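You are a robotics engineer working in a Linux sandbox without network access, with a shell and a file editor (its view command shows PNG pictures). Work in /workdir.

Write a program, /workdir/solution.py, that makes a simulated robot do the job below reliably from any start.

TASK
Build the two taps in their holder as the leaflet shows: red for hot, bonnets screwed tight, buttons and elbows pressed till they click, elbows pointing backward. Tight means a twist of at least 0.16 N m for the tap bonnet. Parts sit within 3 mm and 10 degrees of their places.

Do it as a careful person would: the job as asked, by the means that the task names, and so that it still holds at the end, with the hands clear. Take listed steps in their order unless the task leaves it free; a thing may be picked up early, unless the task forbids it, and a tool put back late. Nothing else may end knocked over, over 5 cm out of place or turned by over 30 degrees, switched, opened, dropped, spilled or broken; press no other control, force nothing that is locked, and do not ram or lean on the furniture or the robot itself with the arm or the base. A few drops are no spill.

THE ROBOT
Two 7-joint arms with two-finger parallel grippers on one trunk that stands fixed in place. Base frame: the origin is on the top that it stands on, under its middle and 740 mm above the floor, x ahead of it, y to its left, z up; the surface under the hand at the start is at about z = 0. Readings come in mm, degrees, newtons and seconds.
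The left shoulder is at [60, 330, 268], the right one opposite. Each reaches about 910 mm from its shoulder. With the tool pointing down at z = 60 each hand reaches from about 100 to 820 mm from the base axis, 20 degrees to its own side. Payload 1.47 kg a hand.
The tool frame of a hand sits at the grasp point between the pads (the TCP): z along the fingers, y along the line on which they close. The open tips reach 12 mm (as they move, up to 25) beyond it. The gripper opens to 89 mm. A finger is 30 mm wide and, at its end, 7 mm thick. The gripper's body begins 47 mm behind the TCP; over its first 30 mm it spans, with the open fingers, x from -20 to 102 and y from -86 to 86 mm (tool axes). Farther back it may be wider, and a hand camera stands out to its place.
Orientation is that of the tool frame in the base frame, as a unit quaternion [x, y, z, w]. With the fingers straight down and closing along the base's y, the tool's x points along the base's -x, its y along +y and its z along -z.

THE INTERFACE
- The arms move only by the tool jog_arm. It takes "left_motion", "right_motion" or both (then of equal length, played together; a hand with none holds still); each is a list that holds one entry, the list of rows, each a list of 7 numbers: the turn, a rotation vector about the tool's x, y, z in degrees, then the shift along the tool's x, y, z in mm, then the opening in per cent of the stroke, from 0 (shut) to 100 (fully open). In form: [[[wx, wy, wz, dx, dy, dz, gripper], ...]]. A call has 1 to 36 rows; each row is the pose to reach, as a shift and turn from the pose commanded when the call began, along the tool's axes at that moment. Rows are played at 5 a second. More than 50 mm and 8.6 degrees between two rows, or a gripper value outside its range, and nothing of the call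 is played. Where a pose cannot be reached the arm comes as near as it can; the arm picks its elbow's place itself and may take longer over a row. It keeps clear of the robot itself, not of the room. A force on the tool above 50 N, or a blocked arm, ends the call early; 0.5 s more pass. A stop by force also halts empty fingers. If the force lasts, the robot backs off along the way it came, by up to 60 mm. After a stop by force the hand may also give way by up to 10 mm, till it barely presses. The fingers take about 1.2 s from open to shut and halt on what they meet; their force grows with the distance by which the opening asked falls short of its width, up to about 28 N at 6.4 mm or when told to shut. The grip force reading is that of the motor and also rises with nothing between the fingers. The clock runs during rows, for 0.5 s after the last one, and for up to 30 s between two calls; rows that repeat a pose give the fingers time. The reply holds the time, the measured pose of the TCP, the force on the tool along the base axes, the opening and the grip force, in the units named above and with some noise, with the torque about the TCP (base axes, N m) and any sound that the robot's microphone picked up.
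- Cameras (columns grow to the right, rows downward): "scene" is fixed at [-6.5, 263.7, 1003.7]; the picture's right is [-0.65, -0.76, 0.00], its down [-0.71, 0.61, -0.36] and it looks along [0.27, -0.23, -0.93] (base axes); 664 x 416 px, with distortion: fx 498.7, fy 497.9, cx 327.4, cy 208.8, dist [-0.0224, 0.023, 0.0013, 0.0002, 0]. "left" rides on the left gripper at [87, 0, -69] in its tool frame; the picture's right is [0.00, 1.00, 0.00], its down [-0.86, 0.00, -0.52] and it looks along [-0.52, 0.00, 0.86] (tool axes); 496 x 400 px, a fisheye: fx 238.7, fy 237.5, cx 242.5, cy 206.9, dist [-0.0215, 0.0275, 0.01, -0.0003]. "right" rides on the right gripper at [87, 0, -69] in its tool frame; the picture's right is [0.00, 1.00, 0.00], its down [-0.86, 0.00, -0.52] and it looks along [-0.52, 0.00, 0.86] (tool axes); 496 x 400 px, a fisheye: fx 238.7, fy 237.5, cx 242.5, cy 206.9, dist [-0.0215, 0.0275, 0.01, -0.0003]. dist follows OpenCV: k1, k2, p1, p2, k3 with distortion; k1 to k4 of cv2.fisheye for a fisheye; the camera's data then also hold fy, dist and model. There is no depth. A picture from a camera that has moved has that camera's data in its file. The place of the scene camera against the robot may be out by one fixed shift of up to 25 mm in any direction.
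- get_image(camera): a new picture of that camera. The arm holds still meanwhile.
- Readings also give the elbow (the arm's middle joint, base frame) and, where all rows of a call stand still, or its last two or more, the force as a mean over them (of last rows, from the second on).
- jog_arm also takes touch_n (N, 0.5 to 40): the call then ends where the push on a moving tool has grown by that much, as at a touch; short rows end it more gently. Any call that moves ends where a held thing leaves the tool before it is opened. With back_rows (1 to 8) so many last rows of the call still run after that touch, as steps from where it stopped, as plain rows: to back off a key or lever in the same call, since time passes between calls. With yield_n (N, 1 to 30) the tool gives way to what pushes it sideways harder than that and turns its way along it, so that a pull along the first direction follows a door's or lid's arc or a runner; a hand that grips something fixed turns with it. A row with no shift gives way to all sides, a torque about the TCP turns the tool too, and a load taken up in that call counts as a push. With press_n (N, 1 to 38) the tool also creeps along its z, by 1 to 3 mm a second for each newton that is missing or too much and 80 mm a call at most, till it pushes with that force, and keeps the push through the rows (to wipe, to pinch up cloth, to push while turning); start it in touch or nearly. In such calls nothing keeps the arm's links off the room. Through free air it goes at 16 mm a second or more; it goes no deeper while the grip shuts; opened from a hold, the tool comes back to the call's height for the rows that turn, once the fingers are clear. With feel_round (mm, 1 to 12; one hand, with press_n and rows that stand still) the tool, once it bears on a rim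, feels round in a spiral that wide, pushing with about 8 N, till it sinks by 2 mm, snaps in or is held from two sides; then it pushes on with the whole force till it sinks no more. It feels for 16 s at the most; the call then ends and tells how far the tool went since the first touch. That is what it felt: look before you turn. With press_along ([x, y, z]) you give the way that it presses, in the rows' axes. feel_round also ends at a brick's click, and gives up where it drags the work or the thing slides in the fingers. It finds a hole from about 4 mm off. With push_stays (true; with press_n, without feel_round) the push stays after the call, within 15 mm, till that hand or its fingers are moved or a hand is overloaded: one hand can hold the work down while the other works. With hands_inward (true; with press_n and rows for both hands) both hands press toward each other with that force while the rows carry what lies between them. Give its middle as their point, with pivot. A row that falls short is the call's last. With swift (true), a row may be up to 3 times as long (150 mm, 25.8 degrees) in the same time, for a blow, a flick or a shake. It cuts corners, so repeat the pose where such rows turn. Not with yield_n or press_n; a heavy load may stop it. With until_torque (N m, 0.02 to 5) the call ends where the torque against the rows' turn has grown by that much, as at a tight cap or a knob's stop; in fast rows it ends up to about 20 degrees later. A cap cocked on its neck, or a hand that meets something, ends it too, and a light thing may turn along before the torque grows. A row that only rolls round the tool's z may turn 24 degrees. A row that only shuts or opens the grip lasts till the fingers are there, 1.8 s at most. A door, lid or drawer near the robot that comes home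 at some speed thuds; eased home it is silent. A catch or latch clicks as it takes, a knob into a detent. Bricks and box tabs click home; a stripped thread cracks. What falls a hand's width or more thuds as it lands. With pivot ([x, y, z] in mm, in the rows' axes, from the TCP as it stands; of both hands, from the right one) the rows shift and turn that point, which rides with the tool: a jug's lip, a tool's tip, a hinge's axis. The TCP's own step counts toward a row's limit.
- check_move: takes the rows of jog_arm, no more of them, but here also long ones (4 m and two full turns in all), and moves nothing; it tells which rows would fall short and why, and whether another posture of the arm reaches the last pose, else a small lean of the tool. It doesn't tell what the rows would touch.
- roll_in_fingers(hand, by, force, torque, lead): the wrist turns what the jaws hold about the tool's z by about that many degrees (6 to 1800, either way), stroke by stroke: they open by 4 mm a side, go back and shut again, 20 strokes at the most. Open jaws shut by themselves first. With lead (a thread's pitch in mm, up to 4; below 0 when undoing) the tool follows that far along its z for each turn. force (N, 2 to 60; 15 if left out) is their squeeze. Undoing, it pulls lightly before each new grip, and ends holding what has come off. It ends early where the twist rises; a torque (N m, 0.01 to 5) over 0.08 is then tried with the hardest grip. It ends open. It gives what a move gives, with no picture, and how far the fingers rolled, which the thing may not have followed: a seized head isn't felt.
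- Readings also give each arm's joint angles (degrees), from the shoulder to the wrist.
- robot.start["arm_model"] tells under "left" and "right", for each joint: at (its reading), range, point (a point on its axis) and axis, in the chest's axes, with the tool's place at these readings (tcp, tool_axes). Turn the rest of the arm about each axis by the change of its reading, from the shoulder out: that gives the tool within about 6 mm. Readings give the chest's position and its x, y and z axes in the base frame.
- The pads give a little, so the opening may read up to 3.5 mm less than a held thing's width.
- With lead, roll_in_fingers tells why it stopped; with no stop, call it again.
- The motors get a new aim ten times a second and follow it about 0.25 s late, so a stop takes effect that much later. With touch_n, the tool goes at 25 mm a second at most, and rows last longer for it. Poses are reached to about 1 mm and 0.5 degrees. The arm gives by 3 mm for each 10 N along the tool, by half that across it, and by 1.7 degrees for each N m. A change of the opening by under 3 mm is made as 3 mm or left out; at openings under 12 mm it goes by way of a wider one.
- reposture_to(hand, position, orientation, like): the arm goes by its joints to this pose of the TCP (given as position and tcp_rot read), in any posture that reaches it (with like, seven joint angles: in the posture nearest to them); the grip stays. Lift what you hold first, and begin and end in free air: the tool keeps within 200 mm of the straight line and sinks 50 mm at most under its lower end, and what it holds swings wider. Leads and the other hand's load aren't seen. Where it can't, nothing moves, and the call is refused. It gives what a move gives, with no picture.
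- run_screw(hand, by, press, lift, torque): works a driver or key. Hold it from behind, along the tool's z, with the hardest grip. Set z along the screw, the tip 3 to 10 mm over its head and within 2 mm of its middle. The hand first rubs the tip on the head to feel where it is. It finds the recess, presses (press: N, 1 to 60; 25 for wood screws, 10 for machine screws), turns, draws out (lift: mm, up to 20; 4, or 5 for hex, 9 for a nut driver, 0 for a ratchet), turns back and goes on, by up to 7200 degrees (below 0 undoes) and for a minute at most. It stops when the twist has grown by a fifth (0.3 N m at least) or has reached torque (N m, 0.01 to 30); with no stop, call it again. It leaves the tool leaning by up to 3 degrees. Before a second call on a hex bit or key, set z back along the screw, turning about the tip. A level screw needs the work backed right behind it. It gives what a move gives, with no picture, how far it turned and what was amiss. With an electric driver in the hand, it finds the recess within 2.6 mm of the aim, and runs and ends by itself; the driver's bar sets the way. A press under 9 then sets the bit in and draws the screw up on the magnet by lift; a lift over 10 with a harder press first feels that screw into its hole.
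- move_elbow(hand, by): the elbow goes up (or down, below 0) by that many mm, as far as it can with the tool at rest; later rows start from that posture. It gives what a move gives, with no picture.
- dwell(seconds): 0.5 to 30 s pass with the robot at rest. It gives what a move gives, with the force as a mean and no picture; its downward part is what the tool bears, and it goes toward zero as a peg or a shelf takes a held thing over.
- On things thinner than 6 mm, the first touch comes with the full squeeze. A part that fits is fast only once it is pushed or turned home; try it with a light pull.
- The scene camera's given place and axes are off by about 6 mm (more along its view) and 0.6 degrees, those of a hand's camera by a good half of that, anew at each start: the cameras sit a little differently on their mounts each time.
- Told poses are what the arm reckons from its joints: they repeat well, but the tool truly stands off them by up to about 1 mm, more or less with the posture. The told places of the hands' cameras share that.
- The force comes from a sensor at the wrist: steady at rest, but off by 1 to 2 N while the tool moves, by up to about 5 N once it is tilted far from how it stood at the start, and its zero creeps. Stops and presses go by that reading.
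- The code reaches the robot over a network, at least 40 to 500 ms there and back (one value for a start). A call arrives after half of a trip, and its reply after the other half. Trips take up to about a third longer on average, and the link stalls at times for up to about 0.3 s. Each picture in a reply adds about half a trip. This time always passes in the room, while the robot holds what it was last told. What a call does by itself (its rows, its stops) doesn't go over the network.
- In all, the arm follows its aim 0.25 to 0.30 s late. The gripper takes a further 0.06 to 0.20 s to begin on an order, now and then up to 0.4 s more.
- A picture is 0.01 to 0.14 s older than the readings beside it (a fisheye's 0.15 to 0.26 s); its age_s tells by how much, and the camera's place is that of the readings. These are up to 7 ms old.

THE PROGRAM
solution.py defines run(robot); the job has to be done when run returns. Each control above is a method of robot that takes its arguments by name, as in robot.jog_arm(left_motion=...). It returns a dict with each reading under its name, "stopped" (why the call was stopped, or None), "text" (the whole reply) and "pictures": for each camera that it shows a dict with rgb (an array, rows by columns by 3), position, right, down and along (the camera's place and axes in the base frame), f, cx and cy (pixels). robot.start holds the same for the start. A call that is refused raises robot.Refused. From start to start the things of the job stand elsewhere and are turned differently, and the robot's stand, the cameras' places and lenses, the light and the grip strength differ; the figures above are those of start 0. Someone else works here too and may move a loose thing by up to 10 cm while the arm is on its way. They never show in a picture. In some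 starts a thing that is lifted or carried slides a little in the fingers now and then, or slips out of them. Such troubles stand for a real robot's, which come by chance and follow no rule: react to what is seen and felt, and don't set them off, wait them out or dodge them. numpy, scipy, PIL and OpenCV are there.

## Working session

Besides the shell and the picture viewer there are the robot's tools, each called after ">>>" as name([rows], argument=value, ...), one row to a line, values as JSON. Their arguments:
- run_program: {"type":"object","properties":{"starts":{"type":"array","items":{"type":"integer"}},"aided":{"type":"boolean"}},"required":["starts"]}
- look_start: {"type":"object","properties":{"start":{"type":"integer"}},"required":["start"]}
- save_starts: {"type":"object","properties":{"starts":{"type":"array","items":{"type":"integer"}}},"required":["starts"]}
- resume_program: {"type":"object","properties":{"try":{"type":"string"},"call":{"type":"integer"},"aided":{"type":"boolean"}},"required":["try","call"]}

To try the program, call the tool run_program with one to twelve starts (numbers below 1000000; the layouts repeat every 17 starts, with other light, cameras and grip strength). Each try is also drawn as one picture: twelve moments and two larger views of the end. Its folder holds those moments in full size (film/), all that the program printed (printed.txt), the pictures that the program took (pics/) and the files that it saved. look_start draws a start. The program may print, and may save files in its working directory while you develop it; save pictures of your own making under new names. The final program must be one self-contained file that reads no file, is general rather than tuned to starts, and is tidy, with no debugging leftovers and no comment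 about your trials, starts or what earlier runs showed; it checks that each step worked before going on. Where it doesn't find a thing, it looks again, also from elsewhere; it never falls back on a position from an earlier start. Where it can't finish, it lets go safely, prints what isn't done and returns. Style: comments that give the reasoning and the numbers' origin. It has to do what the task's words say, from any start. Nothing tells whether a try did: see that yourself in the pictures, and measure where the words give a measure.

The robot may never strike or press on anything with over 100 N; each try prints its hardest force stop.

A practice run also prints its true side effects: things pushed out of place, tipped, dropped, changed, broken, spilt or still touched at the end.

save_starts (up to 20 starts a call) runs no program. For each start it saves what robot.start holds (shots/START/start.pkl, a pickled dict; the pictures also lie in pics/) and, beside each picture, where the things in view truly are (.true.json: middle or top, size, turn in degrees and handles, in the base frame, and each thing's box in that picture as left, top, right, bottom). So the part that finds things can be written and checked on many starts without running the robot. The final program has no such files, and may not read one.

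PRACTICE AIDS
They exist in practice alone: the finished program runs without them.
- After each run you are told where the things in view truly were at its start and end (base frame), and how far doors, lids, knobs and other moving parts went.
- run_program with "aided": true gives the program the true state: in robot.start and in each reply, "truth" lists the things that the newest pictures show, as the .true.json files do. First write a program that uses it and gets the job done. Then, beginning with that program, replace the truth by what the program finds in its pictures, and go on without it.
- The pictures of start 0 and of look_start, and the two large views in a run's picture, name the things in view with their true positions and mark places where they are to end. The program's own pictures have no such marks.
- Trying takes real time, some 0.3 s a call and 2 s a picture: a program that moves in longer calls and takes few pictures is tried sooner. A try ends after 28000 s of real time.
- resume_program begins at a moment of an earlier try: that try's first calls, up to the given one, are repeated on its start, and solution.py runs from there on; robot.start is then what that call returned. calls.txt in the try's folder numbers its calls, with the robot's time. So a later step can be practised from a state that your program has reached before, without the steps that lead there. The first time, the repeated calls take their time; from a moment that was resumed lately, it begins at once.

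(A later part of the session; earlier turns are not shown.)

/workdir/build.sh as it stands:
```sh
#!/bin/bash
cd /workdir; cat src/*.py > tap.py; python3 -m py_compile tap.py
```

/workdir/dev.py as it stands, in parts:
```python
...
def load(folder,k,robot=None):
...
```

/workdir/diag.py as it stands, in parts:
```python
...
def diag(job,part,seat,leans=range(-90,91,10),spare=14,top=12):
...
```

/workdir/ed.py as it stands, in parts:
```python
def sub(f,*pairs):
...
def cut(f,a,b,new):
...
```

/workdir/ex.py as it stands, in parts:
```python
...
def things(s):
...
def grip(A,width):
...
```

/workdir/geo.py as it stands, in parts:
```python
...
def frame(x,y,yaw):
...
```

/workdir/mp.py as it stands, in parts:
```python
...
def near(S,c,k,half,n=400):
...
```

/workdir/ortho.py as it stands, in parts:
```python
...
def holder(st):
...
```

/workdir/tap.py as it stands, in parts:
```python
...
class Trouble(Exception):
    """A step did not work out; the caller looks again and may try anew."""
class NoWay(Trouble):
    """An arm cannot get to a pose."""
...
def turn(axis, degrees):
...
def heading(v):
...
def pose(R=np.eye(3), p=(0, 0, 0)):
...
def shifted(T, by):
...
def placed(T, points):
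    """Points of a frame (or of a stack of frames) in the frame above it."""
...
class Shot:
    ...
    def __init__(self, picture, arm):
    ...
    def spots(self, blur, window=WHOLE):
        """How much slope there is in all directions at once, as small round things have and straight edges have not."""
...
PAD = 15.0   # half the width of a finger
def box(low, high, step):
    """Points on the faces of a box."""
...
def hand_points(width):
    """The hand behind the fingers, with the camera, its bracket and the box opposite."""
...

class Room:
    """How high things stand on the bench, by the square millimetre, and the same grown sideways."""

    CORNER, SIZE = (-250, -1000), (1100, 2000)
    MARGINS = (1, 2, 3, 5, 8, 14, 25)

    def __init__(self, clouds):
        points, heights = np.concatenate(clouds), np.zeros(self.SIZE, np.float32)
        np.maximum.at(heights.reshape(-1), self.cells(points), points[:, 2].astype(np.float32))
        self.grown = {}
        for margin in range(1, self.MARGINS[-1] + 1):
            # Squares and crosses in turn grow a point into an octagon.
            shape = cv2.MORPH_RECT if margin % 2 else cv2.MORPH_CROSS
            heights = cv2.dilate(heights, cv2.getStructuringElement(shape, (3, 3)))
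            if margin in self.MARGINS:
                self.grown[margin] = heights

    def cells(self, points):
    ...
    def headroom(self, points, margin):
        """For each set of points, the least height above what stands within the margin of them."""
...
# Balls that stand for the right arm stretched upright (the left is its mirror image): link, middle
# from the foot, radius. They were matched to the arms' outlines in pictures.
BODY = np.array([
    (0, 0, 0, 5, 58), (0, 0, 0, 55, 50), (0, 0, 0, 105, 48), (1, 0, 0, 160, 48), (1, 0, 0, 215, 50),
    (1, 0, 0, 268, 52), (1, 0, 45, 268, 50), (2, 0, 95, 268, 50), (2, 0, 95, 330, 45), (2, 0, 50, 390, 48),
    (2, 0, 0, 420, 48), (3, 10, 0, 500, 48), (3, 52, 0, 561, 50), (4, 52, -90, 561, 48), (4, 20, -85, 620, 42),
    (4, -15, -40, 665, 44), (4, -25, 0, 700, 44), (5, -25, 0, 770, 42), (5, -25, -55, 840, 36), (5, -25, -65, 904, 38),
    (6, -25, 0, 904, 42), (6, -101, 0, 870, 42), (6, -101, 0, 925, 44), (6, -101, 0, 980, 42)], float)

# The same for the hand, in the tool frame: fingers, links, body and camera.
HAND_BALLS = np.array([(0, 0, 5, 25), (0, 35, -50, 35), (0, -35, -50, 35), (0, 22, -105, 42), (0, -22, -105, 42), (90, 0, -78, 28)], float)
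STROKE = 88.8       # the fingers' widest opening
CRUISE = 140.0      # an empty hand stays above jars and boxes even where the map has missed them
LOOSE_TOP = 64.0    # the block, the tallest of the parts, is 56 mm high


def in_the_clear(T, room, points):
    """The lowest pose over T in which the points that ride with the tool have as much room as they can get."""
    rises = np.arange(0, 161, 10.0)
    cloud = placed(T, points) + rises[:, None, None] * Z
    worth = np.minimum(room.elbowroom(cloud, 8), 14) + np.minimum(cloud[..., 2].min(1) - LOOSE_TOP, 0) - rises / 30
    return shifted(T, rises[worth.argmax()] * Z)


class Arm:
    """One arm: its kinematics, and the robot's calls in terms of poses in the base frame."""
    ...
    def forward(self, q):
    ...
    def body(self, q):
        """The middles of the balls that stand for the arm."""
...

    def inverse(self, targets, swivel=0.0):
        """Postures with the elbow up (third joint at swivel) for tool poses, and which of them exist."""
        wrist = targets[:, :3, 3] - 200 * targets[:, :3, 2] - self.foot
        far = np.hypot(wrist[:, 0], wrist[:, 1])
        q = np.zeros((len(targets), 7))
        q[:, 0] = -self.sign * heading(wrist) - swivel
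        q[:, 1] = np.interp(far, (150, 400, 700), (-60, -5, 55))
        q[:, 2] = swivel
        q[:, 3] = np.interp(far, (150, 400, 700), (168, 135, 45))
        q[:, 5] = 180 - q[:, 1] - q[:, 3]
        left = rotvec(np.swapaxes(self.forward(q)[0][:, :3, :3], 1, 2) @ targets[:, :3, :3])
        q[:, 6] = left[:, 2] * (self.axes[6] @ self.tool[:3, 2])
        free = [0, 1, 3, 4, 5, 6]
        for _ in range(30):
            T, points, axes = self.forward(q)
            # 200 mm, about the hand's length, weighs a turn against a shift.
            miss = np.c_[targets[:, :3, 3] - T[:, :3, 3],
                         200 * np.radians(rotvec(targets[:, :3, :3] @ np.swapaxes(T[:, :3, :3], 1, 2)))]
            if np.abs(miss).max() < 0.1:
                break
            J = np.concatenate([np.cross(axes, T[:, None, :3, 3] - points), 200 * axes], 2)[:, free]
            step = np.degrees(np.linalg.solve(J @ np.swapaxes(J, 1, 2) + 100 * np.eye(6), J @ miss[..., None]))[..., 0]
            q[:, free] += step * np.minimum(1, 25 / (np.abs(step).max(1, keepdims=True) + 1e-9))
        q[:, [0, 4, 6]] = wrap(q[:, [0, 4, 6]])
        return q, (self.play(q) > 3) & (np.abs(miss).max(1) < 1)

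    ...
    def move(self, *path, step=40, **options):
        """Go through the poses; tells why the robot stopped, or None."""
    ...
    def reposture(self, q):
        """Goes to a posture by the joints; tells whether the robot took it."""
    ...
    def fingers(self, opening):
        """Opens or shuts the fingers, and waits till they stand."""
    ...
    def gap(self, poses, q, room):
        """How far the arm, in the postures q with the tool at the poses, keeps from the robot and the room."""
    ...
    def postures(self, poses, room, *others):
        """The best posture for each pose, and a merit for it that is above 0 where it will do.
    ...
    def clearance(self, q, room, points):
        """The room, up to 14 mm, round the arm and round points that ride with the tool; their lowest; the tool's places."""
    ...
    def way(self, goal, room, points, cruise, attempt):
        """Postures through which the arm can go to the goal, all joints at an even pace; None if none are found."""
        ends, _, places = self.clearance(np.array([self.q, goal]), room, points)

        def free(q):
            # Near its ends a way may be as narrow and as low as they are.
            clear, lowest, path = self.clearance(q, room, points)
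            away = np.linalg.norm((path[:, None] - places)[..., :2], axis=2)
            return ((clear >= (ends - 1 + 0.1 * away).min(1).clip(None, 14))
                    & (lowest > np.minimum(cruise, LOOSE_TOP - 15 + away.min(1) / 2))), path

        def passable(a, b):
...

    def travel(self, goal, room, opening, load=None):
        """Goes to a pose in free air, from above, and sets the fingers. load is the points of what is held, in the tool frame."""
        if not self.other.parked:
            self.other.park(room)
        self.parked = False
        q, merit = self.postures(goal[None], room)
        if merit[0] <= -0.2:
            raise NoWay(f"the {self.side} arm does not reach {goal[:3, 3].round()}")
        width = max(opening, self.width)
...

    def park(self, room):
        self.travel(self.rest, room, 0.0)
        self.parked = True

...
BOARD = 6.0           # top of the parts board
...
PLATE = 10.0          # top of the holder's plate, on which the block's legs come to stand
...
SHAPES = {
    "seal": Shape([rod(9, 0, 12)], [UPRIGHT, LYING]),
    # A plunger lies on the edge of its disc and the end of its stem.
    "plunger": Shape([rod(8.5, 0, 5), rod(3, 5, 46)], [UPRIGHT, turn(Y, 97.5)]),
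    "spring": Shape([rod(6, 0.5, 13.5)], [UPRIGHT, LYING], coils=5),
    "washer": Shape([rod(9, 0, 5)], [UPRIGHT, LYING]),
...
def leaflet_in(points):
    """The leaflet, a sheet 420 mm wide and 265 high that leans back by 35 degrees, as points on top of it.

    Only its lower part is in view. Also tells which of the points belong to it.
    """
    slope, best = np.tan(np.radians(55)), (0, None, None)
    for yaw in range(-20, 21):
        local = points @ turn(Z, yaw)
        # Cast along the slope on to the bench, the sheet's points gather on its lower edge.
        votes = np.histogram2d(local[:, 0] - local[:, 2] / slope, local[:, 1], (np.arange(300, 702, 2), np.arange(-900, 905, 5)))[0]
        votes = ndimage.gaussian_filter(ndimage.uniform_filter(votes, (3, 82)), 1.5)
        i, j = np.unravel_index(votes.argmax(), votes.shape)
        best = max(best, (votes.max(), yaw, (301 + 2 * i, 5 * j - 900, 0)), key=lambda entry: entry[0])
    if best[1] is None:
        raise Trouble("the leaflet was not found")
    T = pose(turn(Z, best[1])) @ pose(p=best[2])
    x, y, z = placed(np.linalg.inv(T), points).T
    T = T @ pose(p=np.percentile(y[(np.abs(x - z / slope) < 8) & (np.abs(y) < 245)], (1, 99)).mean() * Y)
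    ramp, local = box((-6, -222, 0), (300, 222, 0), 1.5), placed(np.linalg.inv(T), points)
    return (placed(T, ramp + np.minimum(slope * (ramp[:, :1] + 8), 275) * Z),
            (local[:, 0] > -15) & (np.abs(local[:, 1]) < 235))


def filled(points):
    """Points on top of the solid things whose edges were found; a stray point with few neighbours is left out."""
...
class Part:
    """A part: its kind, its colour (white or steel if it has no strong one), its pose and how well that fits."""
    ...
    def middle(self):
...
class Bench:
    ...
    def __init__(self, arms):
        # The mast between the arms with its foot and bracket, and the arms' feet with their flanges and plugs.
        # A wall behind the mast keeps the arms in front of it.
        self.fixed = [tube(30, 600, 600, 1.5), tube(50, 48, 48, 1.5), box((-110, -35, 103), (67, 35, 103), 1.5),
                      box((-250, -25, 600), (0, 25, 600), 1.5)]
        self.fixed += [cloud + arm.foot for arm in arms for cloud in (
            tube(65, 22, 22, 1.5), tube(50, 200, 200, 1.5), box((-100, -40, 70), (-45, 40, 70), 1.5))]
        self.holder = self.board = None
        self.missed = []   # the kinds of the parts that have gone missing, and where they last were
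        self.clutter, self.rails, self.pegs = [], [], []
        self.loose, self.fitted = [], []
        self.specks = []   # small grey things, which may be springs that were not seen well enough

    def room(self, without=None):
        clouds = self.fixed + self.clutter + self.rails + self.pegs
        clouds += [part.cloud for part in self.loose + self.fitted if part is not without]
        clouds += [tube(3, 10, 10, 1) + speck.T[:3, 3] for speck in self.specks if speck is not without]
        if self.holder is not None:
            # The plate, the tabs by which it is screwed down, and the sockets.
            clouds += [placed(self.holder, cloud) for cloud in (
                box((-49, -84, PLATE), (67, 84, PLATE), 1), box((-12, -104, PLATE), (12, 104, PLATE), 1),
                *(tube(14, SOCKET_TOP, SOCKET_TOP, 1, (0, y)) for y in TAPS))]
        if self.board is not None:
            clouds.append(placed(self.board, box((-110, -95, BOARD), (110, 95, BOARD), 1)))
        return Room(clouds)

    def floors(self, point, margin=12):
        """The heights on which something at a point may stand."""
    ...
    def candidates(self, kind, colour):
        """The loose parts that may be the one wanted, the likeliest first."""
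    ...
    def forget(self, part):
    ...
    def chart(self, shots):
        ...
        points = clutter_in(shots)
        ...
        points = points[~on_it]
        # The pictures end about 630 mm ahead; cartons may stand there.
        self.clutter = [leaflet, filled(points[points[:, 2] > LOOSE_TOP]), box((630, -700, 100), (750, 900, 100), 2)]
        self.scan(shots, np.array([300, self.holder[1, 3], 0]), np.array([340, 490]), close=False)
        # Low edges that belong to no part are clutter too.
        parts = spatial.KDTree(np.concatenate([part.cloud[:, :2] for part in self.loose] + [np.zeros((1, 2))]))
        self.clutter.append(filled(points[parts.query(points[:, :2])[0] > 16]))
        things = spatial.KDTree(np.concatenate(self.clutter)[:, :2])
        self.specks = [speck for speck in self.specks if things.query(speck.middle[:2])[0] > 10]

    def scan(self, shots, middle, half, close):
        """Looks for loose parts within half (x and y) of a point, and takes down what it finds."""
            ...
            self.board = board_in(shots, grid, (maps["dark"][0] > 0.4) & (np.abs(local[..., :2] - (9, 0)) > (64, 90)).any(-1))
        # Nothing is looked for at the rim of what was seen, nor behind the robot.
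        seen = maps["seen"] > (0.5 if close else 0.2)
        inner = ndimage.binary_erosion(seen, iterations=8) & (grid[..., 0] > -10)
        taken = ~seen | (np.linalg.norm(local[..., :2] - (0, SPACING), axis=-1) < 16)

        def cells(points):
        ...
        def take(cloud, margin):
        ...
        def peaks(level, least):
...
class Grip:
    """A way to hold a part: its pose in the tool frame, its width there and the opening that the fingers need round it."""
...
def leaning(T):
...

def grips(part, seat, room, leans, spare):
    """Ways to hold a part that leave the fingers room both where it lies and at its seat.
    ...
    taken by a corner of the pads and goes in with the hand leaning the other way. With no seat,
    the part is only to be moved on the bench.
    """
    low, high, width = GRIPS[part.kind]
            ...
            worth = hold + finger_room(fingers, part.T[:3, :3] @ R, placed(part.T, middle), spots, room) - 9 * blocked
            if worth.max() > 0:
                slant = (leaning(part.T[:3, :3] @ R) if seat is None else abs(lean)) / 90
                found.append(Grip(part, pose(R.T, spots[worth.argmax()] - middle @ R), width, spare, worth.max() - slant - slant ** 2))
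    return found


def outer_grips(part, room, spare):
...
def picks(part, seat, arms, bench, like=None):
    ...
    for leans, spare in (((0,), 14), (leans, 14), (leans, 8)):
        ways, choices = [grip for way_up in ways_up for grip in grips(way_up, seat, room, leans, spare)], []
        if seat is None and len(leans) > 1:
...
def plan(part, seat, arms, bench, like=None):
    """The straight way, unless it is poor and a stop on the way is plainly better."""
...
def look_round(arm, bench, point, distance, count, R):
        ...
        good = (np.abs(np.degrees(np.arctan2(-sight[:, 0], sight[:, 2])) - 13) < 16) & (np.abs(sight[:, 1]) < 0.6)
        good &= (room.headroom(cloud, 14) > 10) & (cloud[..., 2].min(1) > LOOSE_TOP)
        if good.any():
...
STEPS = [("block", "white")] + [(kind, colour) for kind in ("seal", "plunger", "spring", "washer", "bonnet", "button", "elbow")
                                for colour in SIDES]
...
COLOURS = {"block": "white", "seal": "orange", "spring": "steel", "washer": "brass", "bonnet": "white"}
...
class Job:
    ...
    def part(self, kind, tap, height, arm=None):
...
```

```bash
cd /workdir && rm -rf src_bak3 && cp -r src src_bak3 && cat ed.py && cat > e.py <<'E'
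from ed import *
sub('30_arm',
("They were matched to the arms' outlines in pictures.","They were matched to the arms' outlines in pictures, and\n# round the foot to the distances at which the robot stops its hands."),
("(0, 0, 0, 55, 50), (0, 0, 0, 105, 48), (1, 0, 0, 160, 48), (1, 0, 0, 215, 50),","(0, 0, 0, 55, 68), (0, 0, 0, 105, 58), (1, 0, 0, 160, 53), (1, 0, 0, 215, 51),"),
("(1, 0, 0, 268, 52), (1, 0, 45, 268, 50), (2, 0, 95, 268, 50),","(1, 0, 0, 268, 54), (1, 0, 45, 268, 54), (2, 0, 95, 268, 44),"),
("fingers, links, body and camera.\nHAND_BALLS = np.array([(0, 0, 5, 25), (0, 35, -50, 35), (0, -35, -50, 35), (0, 22, -105, 42), (0, -22, -105, 42), (90, 0, -78, 28)], float)",
 "fingers, links, body, camera and the box opposite.\nHAND_BALLS = np.array([(0, 0, 8, 31), (0, 35, -45, 32), (0, -35, -45, 32), (0, 22, -105, 38), (0, -22, -105, 38),\n                       (92, 0, -78, 29), (-42, 0, -95, 25)], float)"),
("LOOSE_TOP = 64.0    # the block, the tallest of the parts, is 56 mm high\n",""),
("""    rises = np.arange(0, 161, 10.0)
""","""    rises = np.arange(0, 161, 5.0)
"""),
("cloud[..., 2].min(1) - LOOSE_TOP, 0)","cloud[..., 2].min(1) - room.loose_top, 0)"),
('''    def inverse(self, targets, swivel=0.0):
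        """Postures with the elbow up (third joint at swivel) for tool poses, and which of them exist."""
''','''    def rough(self, targets, swivel):
        """A first guess at the postures with the elbow up for tool poses."""
'''),
('''        q[:, 6] = left[:, 2] * (self.axes[6] @ self.tool[:3, 2])
        free = [0, 1, 3, 4, 5, 6]
''','''        q[:, 6] = left[:, 2] * (self.axes[6] @ self.tool[:3, 2])
        return q

    def inverse(self, targets, swivel=0.0, near=None):
        """Postures for tool poses, with the third joint at swivel or as in the postures near, and which of them exist."""
        q = self.rough(targets, swivel) if near is None else near.copy()
        free = [0, 1, 3, 4, 5, 6]
'''),
("        ends, _, places = self.clearance(","        ends, heights, places = self.clearance("),
("""            return ((clear >= (ends - 1 + 0.1 * away).min(1).clip(None, 14))
                    & (lowest > np.minimum(cruise, LOOSE_TOP - 15 + away.min(1) / 2))), path
""","""            return ((clear >= (ends - 1 + 0.1 * away).min(1).clip(None, 14))
                    & (lowest > (np.minimum(heights, cruise) - 10 + away / 2).min(1).clip(None, cruise))), path
"""))
cut('30_arm','    def travel(self','    def park(self','''    def draped(self, stops, room, points):
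        """The way through the stops in short steps, each let down as far as the room allows."""
        route = [self.q]
        for stop in stops:
            poses = self.forward(np.linspace(route[-1], stop, 10))[0]
            length = np.linalg.norm(np.diff(poses[:, :3, 3], axis=0), axis=1).sum()
            route += list(np.linspace(route[-1], stop, int(max(length / 12, np.abs(stop - route[-1]).max() / 5)) + 2)[1:])
        route, drops = np.array(route), np.arange(0, 201, 5.0)
        poses = self.forward(route)[0]
        clouds = placed(poses, points)
        fits = np.array([(room.headroom(clouds - drop * Z, 14) > 8) & (clouds[..., 2].min(1) - drop >= room.loose_top) for drop in drops])
        most = drops[np.maximum(np.cumprod(fits, 0).sum(0) - 1, 0)]
        most[[0, -1]] = 0
        steps = np.abs(np.arange(len(route))[:, None] - np.arange(len(route)))
        for _ in range(3):
            # The way climbs by no more than 15 mm a step.
            low = np.array([shifted(T, -drop * Z) for T, drop in zip(poses, (most + 15 * steps).min(1))])
            q, exists = self.inverse(low, near=route)
            bad = ~exists | (np.abs(q - route).max(1) > 45) | (self.gap(low, q, room) < self.gap(poses, route, room).clip(None, 20) - 2)
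            if not bad.any():
                return q
            most[bad] = 0
        return route

    def creep(self, route):
        """Goes through postures a row each, which is slower than by the joints; tells whether the robot did so."""
        for stretch in np.array_split(route[1:], (len(route) + 4) // 6):
            stop = self.move(*self.forward(stretch)[0], step=25)
            if stop and stop != "fell short":
                raise Trouble(stop)
            # In rows the robot picks the elbow's place itself, and may stray from the plan.
            if (stop or np.abs(self.q - stretch[-1]).max() > 8) and not self.reposture(stretch[-1]):
                return False
        return True

    def rise(self, room, points):
        """Goes up into the clear; where the robot's own body is in the way, first back along the fingers."""
        for _ in range(3):
            start = in_the_clear(self.aim, room, points)
            stop = self.move(start, step=15) if start[2, 3] > self.aim[2, 3] else None
            if stop is None:
                return
            if stop != "fell short":
                raise Trouble(stop)
            self.move(self.aim @ pose(p=-20 * Z), step=10, touch_n=10)

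    def travel(self, goal, room, opening, load=None):
        """Goes to a pose in free air, from above, and sets the fingers. load is the points of what is held, in the tool frame."""
        if not self.other.parked:
            self.other.park(room)
        self.parked = False
        q, merit = self.postures(goal[None], room)
        if merit[0] <= -0.2:
            raise NoWay(f"the {self.side} arm does not reach {goal[:3, 3].round()}")
        points = envelope(max(opening, self.width), load)
        self.rise(room, points)
        over = in_the_clear(goal, room, points)
        q, exists = self.inverse(over[None], q[0, 2])
        if not exists[0]:
            q, merit = self.postures(over[None], room)
        # The way is planned by the joints, for only so is it known where the elbow will be.
        for attempt in range(4):
            if attempt == 3 or merit[0] <= -0.2:
                self.barred.append(goal)
                raise NoWay(f"the {self.side} arm finds no way to {goal[:3, 3].round()}")
            stops = self.way(q[0], room, points, CRUISE if load is None else room.loose_top, attempt)
            # A load goes low and slowly: should it slip out, it neither falls far nor is flung along the bench.
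            if stops and (all(map(self.reposture, stops)) if load is None else self.creep(self.draped(stops, room, points))):
                break
        if opening != self.opening:
            self.opening = opening
            self.move(self.aim)
        if over[2, 3] > goal[2, 3]:
            stop = self.move(goal, step=15)
            if stop == "fell short":
                self.barred.append(goal)
                raise NoWay(f"the {self.side} arm fell short of {goal[:3, 3].round()}")
            if stop:
                raise Trouble(stop)

''')
sub('25_hand',
('''class Room:
    """How high things stand on the bench, by the square millimetre, and the same grown sideways."""
''','''def envelope(width, load=None):
    """All that rides with the tool while the fingers are no wider open than width."""
    points = np.r_[box((-PAD, -width / 2 - 14, 0), (PAD, width / 2 + 14, 25), 12), hand_points(width)]
    return points if load is None else np.r_[points, load]


class Room:
    """How high things stand on the bench, by the square millimetre, and the same grown sideways.

    loose_top is the height that clears any loose part, wherever someone may have moved it.
    """
'''),
("    def __init__(self, clouds):\n","    def __init__(self, clouds, loose_top):\n        self.loose_top = loose_top\n"))
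sub('60_finding',
("        return Room(clouds)\n","""        # Till stock is taken, the block counts as the tallest loose part; any part may come to stand on the board.
        tallest = max([SHAPES["bonnet"].height] + [part.shape.height for part in self.loose]) if self.clutter else 56
        return Room(clouds, tallest + BOARD + 4)
"""),
("points[points[:, 2] > LOOSE_TOP]","points[points[:, 2] > 64]"),
("""        # The pictures end about 630 mm ahead; cartons may stand there.
        self.clutter = [leaflet, filled(points[points[:, 2] > 64]), box((630, -700, 100), (750, 900, 100), 2)]
        self.scan(shots, np.array([300, self.holder[1, 3], 0]), np.array([340, 490]), close=False)
""","""        # What the pictures do not cover is kept clear of: cartons may stand from 630 mm ahead, and the next
        # workplace's leaflet to either side.
        y = self.holder[1, 3]
        unseen = [box((630, -700, 100), (750, 900, 100), 2),
                  *(box((470, y + side * 560, 280), (750, y + side * 1000, 280), 2) for side in (1, -1))]
        # What is higher than the block, the tallest of the parts, is clutter for sure.
        self.clutter = [leaflet, filled(points[points[:, 2] > 64]), *unseen]
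        self.scan(shots, np.array([300, y, 0]), np.array([340, 490]), close=False)
"""),
("""        things = spatial.KDTree(np.concatenate(self.clutter)[:, :2])
        self.specks = [speck for speck in self.specks if things.query(speck.middle[:2])[0] > 10]
""","""        things = spatial.KDTree(np.concatenate(self.clutter)[:, :2])
        self.specks = [speck for speck in self.specks if things.query(speck.middle[:2])[0] > 10]
"""),
("""        # Nothing is looked for at the rim of what was seen, nor behind the robot.
        seen = maps["seen"] > (0.5 if close else 0.2)
        inner = ndimage.binary_erosion(seen, iterations=8) & (grid[..., 0] > -10)
""","""        # Nothing is looked for at the rim of what was seen, nor among the things of the next workplace to the left.
        seen = maps["seen"] > (0.5 if close else 0.2)
        inner = ndimage.binary_erosion(seen, iterations=8) & (grid[..., 0] > -90) & (grid[..., 1] < self.holder[1, 3] + 510)
"""),
("""        specks = []
        for place in peaks(0, 1.8):""","""        specks = []
        take(np.concatenate(self.clutter), 10)
        for place in peaks(0, 1.8):"""))
sub('55_clutter',("box((-6, -222, 0), (300, 222, 0), 1.5)","box((-6, -215, 0), (300, 215, 0), 1.5)"))
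sub('70_survey',("> LOOSE_TOP)","> room.loose_top + 10)"))
E
python3 e.py && ./build.sh && grep -n LOOSE_TOP src/*
```

```text
def sub(f,*pairs):
    f='/workdir/src/'+f if not f.startswith('/') else f
    s=open(f).read()
    for a,b in pairs:
        assert s.count(a)==1,(f,a,s.count(a))
        s=s.replace(a,b)
    open(f,'w').write(s)
def cut(f,a,b,new):
    f='/workdir/src/'+f; s=open(f).read(); i=s.index(a); j=s.index(b,i) if b else len(s)
    open(f,'w').write(s[:i]+new+s[j:])Traceback (most recent call last):
  File "/workdir/e.py", line 2, in <module>
    sub('30_arm',
    ~~~^^^^^^^^^^
    ("They were matched to the arms' outlines in pictures.","They were matched to the arms' outlines in pictures, and\n# round the foot to the distances at which the robot stops its hands."),
    ^^^^^^^^^^^^^^^^^^^^^^^^^^^^^^^^^^^^^^^^^^^^^^^^^^^^^^^^^^^^^^^^^^^^^^^^^^^^^^^^^^^^^^^^^^^^^^^^^^^^^^^^^^^^^^^^^^^^^^^^^^^^^^^^^^^^^^^^^^^^^^^^^^^^^^^^^^^^^^^^^^^^^^^^^^^^^^^^^^^^^^^^^^^
    ...<28 lines>...
                        & (lowest > (np.minimum(heights, cruise) - 10 + away / 2).min(1).clip(None, cruise))), path
                        ^^^^^^^^^^^^^^^^^^^^^^^^^^^^^^^^^^^^^^^^^^^^^^^^^^^^^^^^^^^^^^^^^^^^^^^^^^^^^^^^^^^^^^^^^^^
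    """))
    ^^^^^
  File "/workdir/ed.py", line 3, in sub
    s=open(f).read()
      ~~~~^^^
FileNotFoundError: [Errno 2] No such file or directory: '/workdir/src/30_arm'
```

```bash
cd /workdir && sed -i "s|f='/workdir/src/'+f if not f.startswith('/') else f|f='/workdir/src/'+f.removesuffix('.py')+'.py' if not f.startswith('/') else f|; s|f='/workdir/src/'+f; s=open|f='/workdir/src/'+f.removesuffix('.py')+'.py'; s=open|" ed.py && python3 e.py && ./build.sh && grep -n LOOSE_TOP src/*
cat t3.py | head -30; sed -n 50,80p t8.py
```

```text
from tap import *
import pickle,sys,time,ex
def setup(st):
    B=pickle.load(open(f'v/bench{st}.pkl','rb')); start=pickle.load(open(f'shots/{st%17}/start.pkl','rb'))
    arms=[Arm(ex.R0(start),s) for s in('left','right')]
    for a,o in (arms,arms[::-1]):
        a.other=o; a.pose=a.aim=a.rest; a.q=a.rest_q; a.holder=B.holder; a.parked=True
    B.fixed=Bench(arms).fixed
    for p in B.loose+B.specks: p.shape=SHAPES[p.kind]
    return B,arms
if __name__=='__main__':
  for st in map(int,sys.argv[1:]):
    B,arms=setup(st); H=B.holder; out=[]; t0=time.time()
    for sp in sorted(B.specks,key=lambda s:-s.score)[:max(0,2-sum(p.kind=='spring' for p in B.loose))]: B.specks.remove(sp); B.loose.append(sp)
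    for kind,col in STEPS:
            c=B.candidates(kind,col)
            if not c: continue
            p=c[0]; seat=H@pose(p=(POST*(kind=='elbow'),SIDES.get(col,0)*SPACING,0))
            P=plan(p,seat,arms,B); lean=lambda T:np.degrees(np.arcsin(T[2,0].clip(-1,1)))
            if P.arm is None: out.append(f'FAIL {kind} {p.middle.round()} up{p.T[2,2]:.1f}')
            elif P.stop is not None: out.append(f'RELAY {kind} w{P.worth:.1f} lean{lean(P.grip.pick):.0f} {P.stop[:2,3].round()}')
            elif P.worth<5.5: out.append(f'{kind} w{P.worth:.1f} lean{lean(P.grip.pick):.0f}')
            B.forget(p); B.fitted.append(Part(kind,p.colour,shifted(seat,HOME[kind]*Z)))
    print(st,'%.0fs'%(time.time()-t0),' | '.join(out),flush=True)
                B.forget(p); room=B.room(); load=placed(g.held,p.shape.cloud[::7])
                if P.stop is None:
                    S=best_seating(arm,g,seat,room,arm.q)[1]; S[2,3]=SEATS[kind][0]+15
                else: S=shifted(P.stop,15*Z)
                arm.travel(g.tool_for(S),room,0.,load)
                n=len(look_round(arm,B,seat[:3,3]+60*Z,150,3,arm.pose[:3,:3]))
                if n<3: out.append(f'seat {kind} {arm.side} views{n}')
            except Trouble as e: out.append(f'TROUBLE {kind} {e}')
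        else: out.append('noplan '+kind)
        tw+=time.time()-t1
        B.forget(p); B.fitted.append(Part(kind,p.colour,shifted(seat,HOME[kind]*Z)))
    qs=np.array(F.qs)
    print(st,'%.0fs travel cpu %.0f'%(time.time()-t0,tw),'rep',F.rep,'t',round(F.t),qs.min(0).round(),qs.max(0).round(),' | '.join(out),flush=True)
```

```bash
cd /workdir && cat > e.py <<'E'
from ed import *
sub('65_grasp',
("def grips(part, seat, room, leans, spare):","def grips(part, seat, room, leans, spare, tight=False):"),
("""the part is only to be moved on the bench.
""","""the part is only to be moved on the bench. In a tight place the pads' corners are offered too,
    which put the hand off to either side.
"""),
("""            if worth.max() > 0:
                slant = (leaning(part.T[:3, :3] @ R) if seat is None else abs(lean)) / 90
                found.append(Grip(part, pose(R.T, spots[worth.argmax()] - middle @ R), width, spare, worth.max() - slant - slant ** 2))
""","""            slant = (leaning(part.T[:3, :3] @ R) if seat is None else abs(lean)) / 90
            for k in {np.argmax(worth + 0.12 * side * spots[:, 0]) for side in ((-1, 0, 1) if tight else (0,))}:
                if worth[k] > 0:
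                    found.append(Grip(part, pose(R.T, spots[k] - middle @ R), width, spare, worth[k] - slant - slant ** 2))
"""),
("for grip in grips(way_up, seat, room, leans, spare)], []","for grip in grips(way_up, seat, room, leans, spare, spare < 10)], []"))
E
python3 e.py && ./build.sh; cat > mc.py <<'E'
# planner coverage on random placements in real maps
from diag import *
def scene(run,k):
    n,job=load(run,k); b=job.bench; c=b.clutter[0]
    if len(b.clutter)<5:
        m,size,ang=cv2.minAreaRect(c[:,:2].astype(np.float32)); u=turn(Z,ang+90*(size[1]>size[0]))[:2,0]
        b.clutter[0]=c[np.abs((c[:,:2]-m)@u)<215.5]
    for a in job.arms: a.barred=[]; a.resting=(a.resting[0][:,:len(BODY)],BODY[:,4]); a.resting=(np.r_[a.resting[0][0],placed(a.rest,HAND_BALLS[:,:3])][None],np.r_[BODY[:,4],HAND_BALLS[:,3]])
    return job
def sample(seed):
    rng=np.random.default_rng(seed)
    while True:
        run=f'runs/030_start{rng.choice([136,137,138,140,142,146,147,148,150,151,152])}'; k=rng.choice([0,1,2,3,4,5,6,9,10,11,12,13,14])
        if os.path.exists(f'{run}/state{k:02d}.pkl'): break
    job=scene(run,k); b=job.bench; kind,col=STEPS[k]; c=b.candidates(kind,col)
    if c: b.forget(c[0])
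    room=b.room(); sh=SHAPES[kind]
    while True:
        p=np.array([rng.uniform(20,600),b.holder[1,3]+rng.uniform(-450,400),0]); fl=b.floors(p,25 if kind!='block' else 70)
        if len(fl)>1 or fl[0]==PLATE or min(np.linalg.norm(p-a.foot) for a in job.arms)<88+45*(kind=='block'): continue
        rest=sh.rests[rng.integers(2) if kind=='elbow' or (kind!='block' and rng.random()<.2) else 0]
        part=Part(kind,COLOURS.get(kind,col),pose(turn(Z,rng.uniform(0,360)),p+fl[0]*Z)@rest,1.)
        if room.grown[14].take(room.cells(part.cloud)).max()<=fl[0]+.5: break
    b.loose.append(part); return job,part,job.seat(kind,col),run[-3:],k
if __name__=='__main__':
    seeds=range(*map(int,sys.argv[1].split(':'))) if ':' in sys.argv[1] else map(int,sys.argv[1:])
    for seed in seeds:
        job,part,seat,run,k=sample(seed); t=time.time(); P=plan(part,seat,job.arms,job.bench)
        print(seed,run,part.kind,'up' if part.T[2,2]>.9 else 'lie',part.middle[:2].round(),'FAIL' if P.arm is None else f"{'relay' if P.stop is not None else 'direct'} {P.worth:.1f}",f'{time.time()-t:.0f}s',flush=True)
E
export OMP_NUM_THREADS=1 OPENBLAS_NUM_THREADS=1; (timeout 560 python3 mc.py 0:150 > v/mc0.txt 2>&1 &  timeout 560 python3 mc.py 150:300 > v/mc1.txt 2>&1; wait); cat v/mc0.txt v/mc1.txt | grep -c .; cat v/mc0.txt v/mc1.txt | grep -c relay;  cat v/mc0.txt v/mc1.txt | grep -v "direct\|relay"
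```

```text
300
32
36 142 seal up [ 146. -282.] FAIL 4s
122 151 button up [ 122. -399.] FAIL 4s
136 152 seal up [  61. -422.] FAIL 4s
151 150 spring up [ 130. -273.] FAIL 4s
```

```bash
cd /workdir
cat > d.py <<'E'
from mc import *
for seed in (36,122):
    job,part,seat,run,k=sample(seed); diag(job,part,None,range(-60,61,10),8,top=5)
for run in ('136','140'):
    job=scene('runs/030_start'+run,3); part=job.bench.candidates('plunger','red')[0]; seat=job.seat('plunger','red')
    for _ in range(4):
        P=plan(part,seat,job.arms,job.bench)
        if P.arm is None: print('none'); break
        T=P.grip.pick; print(run,round(P.worth,1),P.arm.side,P.stop is not None,T[:3,3],round(heading(T[:3,1])-90),lean(T),P.arm.postures(T[None],job.bench.room())); P.arm.barred.append(T)
E
python3 d.py
```

```text
506 grips
left yaw 24 lean 60 w 3.1 hand 25 25 0 [11. 33. 21.] [39. 39. 43.] [  63.   51.    0.   89.   68.   69. -136.]
left yaw 39 lean 60 w 3.1 hand 25 25 0 [11. 32. 16.] [35. 35. 40.] [  65.   44.    0.  103.   83.   58. -140.]
left yaw 9 lean 60 w 3.1 hand 25 25 0 [10. 32. 25.] [42. 43. 46.] [  62.   62.    0.   69.   56.   83. -133.]
right yaw 9 lean 60 w 3.1 hand 25 25 50 [10. 32. 35.] [15. 14.  4.] [ -40.   27.   50.  151.  -13.   74. -160.]
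left yaw 54 lean 60 w 3.1 hand 25 25 0 [10. 31. 11.] [29. 29. 36.] [  69.   38.    0.  112.  103.   48. -146.]
116 rows
306 grips
right yaw -19 lean 60 w 3.0 hand 1 14 -50 [ 6. 26. 30.] [15. 13.  4.] [ 28.  25. -50. 153.  10.  72. 160.]
right yaw -79 lean 60 w 3.0 hand 8 25 50 [ 6. 26. 26.] [15. 13.  4.] [-125.   25.   50.  153.   -9.   72. -160.]
right yaw -244 lean -30 w 3.2 hand 25 25 0 [ 5. 15. 24.] [ 5.  9. 12.] [-57. -21.   0. 176.   4.  55.   4.]
right yaw -184 lean -30 w 2.1 hand 14 25 -25 [ 5. 12. 21.] [ 3.  7. 11.] [ -5. -26. -25. 178. -25.  58.  -2.]
right yaw 86 lean -30 w 2.1 hand 14 25 25 [ 5. 12. 21.] [ 3.  7. 10.] [-92. -26.  25. 178.  25.  58.   2.]
17 rows
none
140 6.5 left False [569.6 298.6  40.4] -90 -10 (array([[  0.6,  24.2,   0. , 119. ,  16.4,  37.9,  77.5]]), array([1.]))
140 6.3 left False [572.1 292.7  59.2] -60 -20 (array([[  0.4,  19. ,   0. , 126.1,  36.7,  29.6,  89.1]]), array([1.]))
140 4.0 left False [547.9 303.   39.5] -195 60 (array([[ -7.5,  42.6,   0. , 148.8, -20.6, -70.6,  -4.6]]), array([0.8]))
140 3.9 left False [555.7 300.8  55.6] -195 60 (array([[ -7.2,  38.9,   0. , 149.2, -20.7, -67.5,  -3.3]]), array([1.]))
```

```bash
cd /workdir && cat > d.py <<'E'
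from mc import *
job=scene('runs/030_start139',2)
O=[o for o in pickle.load(open('runs/032_start139/bounds.pkl','rb')) if o and o[1]!='mast' and ('body' in o[6] or 'other' in o[6])]
A={a.side:a for a in job.arms}
q=np.array([12.7,-21.8,1.8,175.8,-1.8,56,-2.9]); O.append(('left','base',q,A['left'].forward(q[None])[0][0],17,'fell short','body',None))
pre=[(A[s].body(q[None])[0],A[s].other.resting[0][0][:11] if what!='base' else None,T,w) for s,what,q,T,w,*_ in O]
def hand(w,x):
    g=w/2
    return np.array([*[(a*8,b*(g+4),17,11+x[0]) for a in(1,-1) for b in(1,-1)],*[(0,b*(g+7),-8,20+x[1]) for b in(1,-1)],*[(0,b*(g+25),-42,27+x[2]) for b in(1,-1)],*[(0,b*22,-90,38+x[3]) for b in(1,-1)],(92,0,-78,29+x[4]),(-42,0,-95,25+x[5])],float)
def gaps(x,fix=None):
    B=BODY.copy(); B[:8,4]+=x[:8]; out=[];who=[]
    for b,o,T,w in pre:
        h=hand(w if fix is None else fix,x[8:]); m=np.r_[b[17:],placed(T,h[:,:3])]; rm=np.r_[B[17:,4],h[:,3]]
        d=np.linalg.norm(m[:,None]-(b[:11] if o is None else o),axis=2)-rm[:,None]-B[:11,4]; out.append(d.min()); who.append(np.unravel_index(d.argmin(),d.shape))
    return np.array(out),np.array(who)
np.set_printoptions(precision=0)
x=optimize.least_squares(lambda x:np.r_[gaps(x)[0]-6,x*.4],np.zeros(14),loss='soft_l1',f_scale=4).x
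g,who=gaps(x); print(BODY[:8,4]+x[:8],hand(0,x[8:])[:,3],np.percentile(g,(0,10,50,75,90,97)),g[-1],who[-1])
print('tips',[(round(a),int(w[1]),round(O[i][3][2,3])) for i,(a,w) in enumerate(zip(g,who)) if 7<=w[0]<11])
E
python3 d.py
```

```text
[58. 72. 60. 57. 52. 57. 54. 40.] [13. 13. 13. 13. 20. 20. 30. 30. 38. 38. 26. 23.] [-9.  1.  6.  9. 11. 13.] 6.600775331984337 [9 1]
tips [(10, 2, 130), (9, 1, 90), (4, 1, 60), (1, 1, 90), (3, 2, 130), (10, 1, 90), (1, 3, 180), (1, 1, 90), (9, 1, 40), (9, 1, 90), (9, 1, 60), (13, 1, 90), (6, 2, 130), (8, 3, 180), (1, 1, 59), (8, 3, 180), (1, 3, 180), (4, 3, 179), (9, 1, 40), (6, 1, 40), (-9, 1, 60), (3, 3, 180), (10, 1, 90), (4, 1, 60), (9, 1, 60), (9, 1, 40), (12, 1, 90), (11, 2, 130), (7, 1, 40), (7, 3, 179), (5, 1, 100), (9, 1, 80), (5, 1, 80), (-3, 1, 80), (4, 1, 80), (5, 1, 80), (5, 4, 220), (-6, 1, 79), (7, 1, 34)]
```

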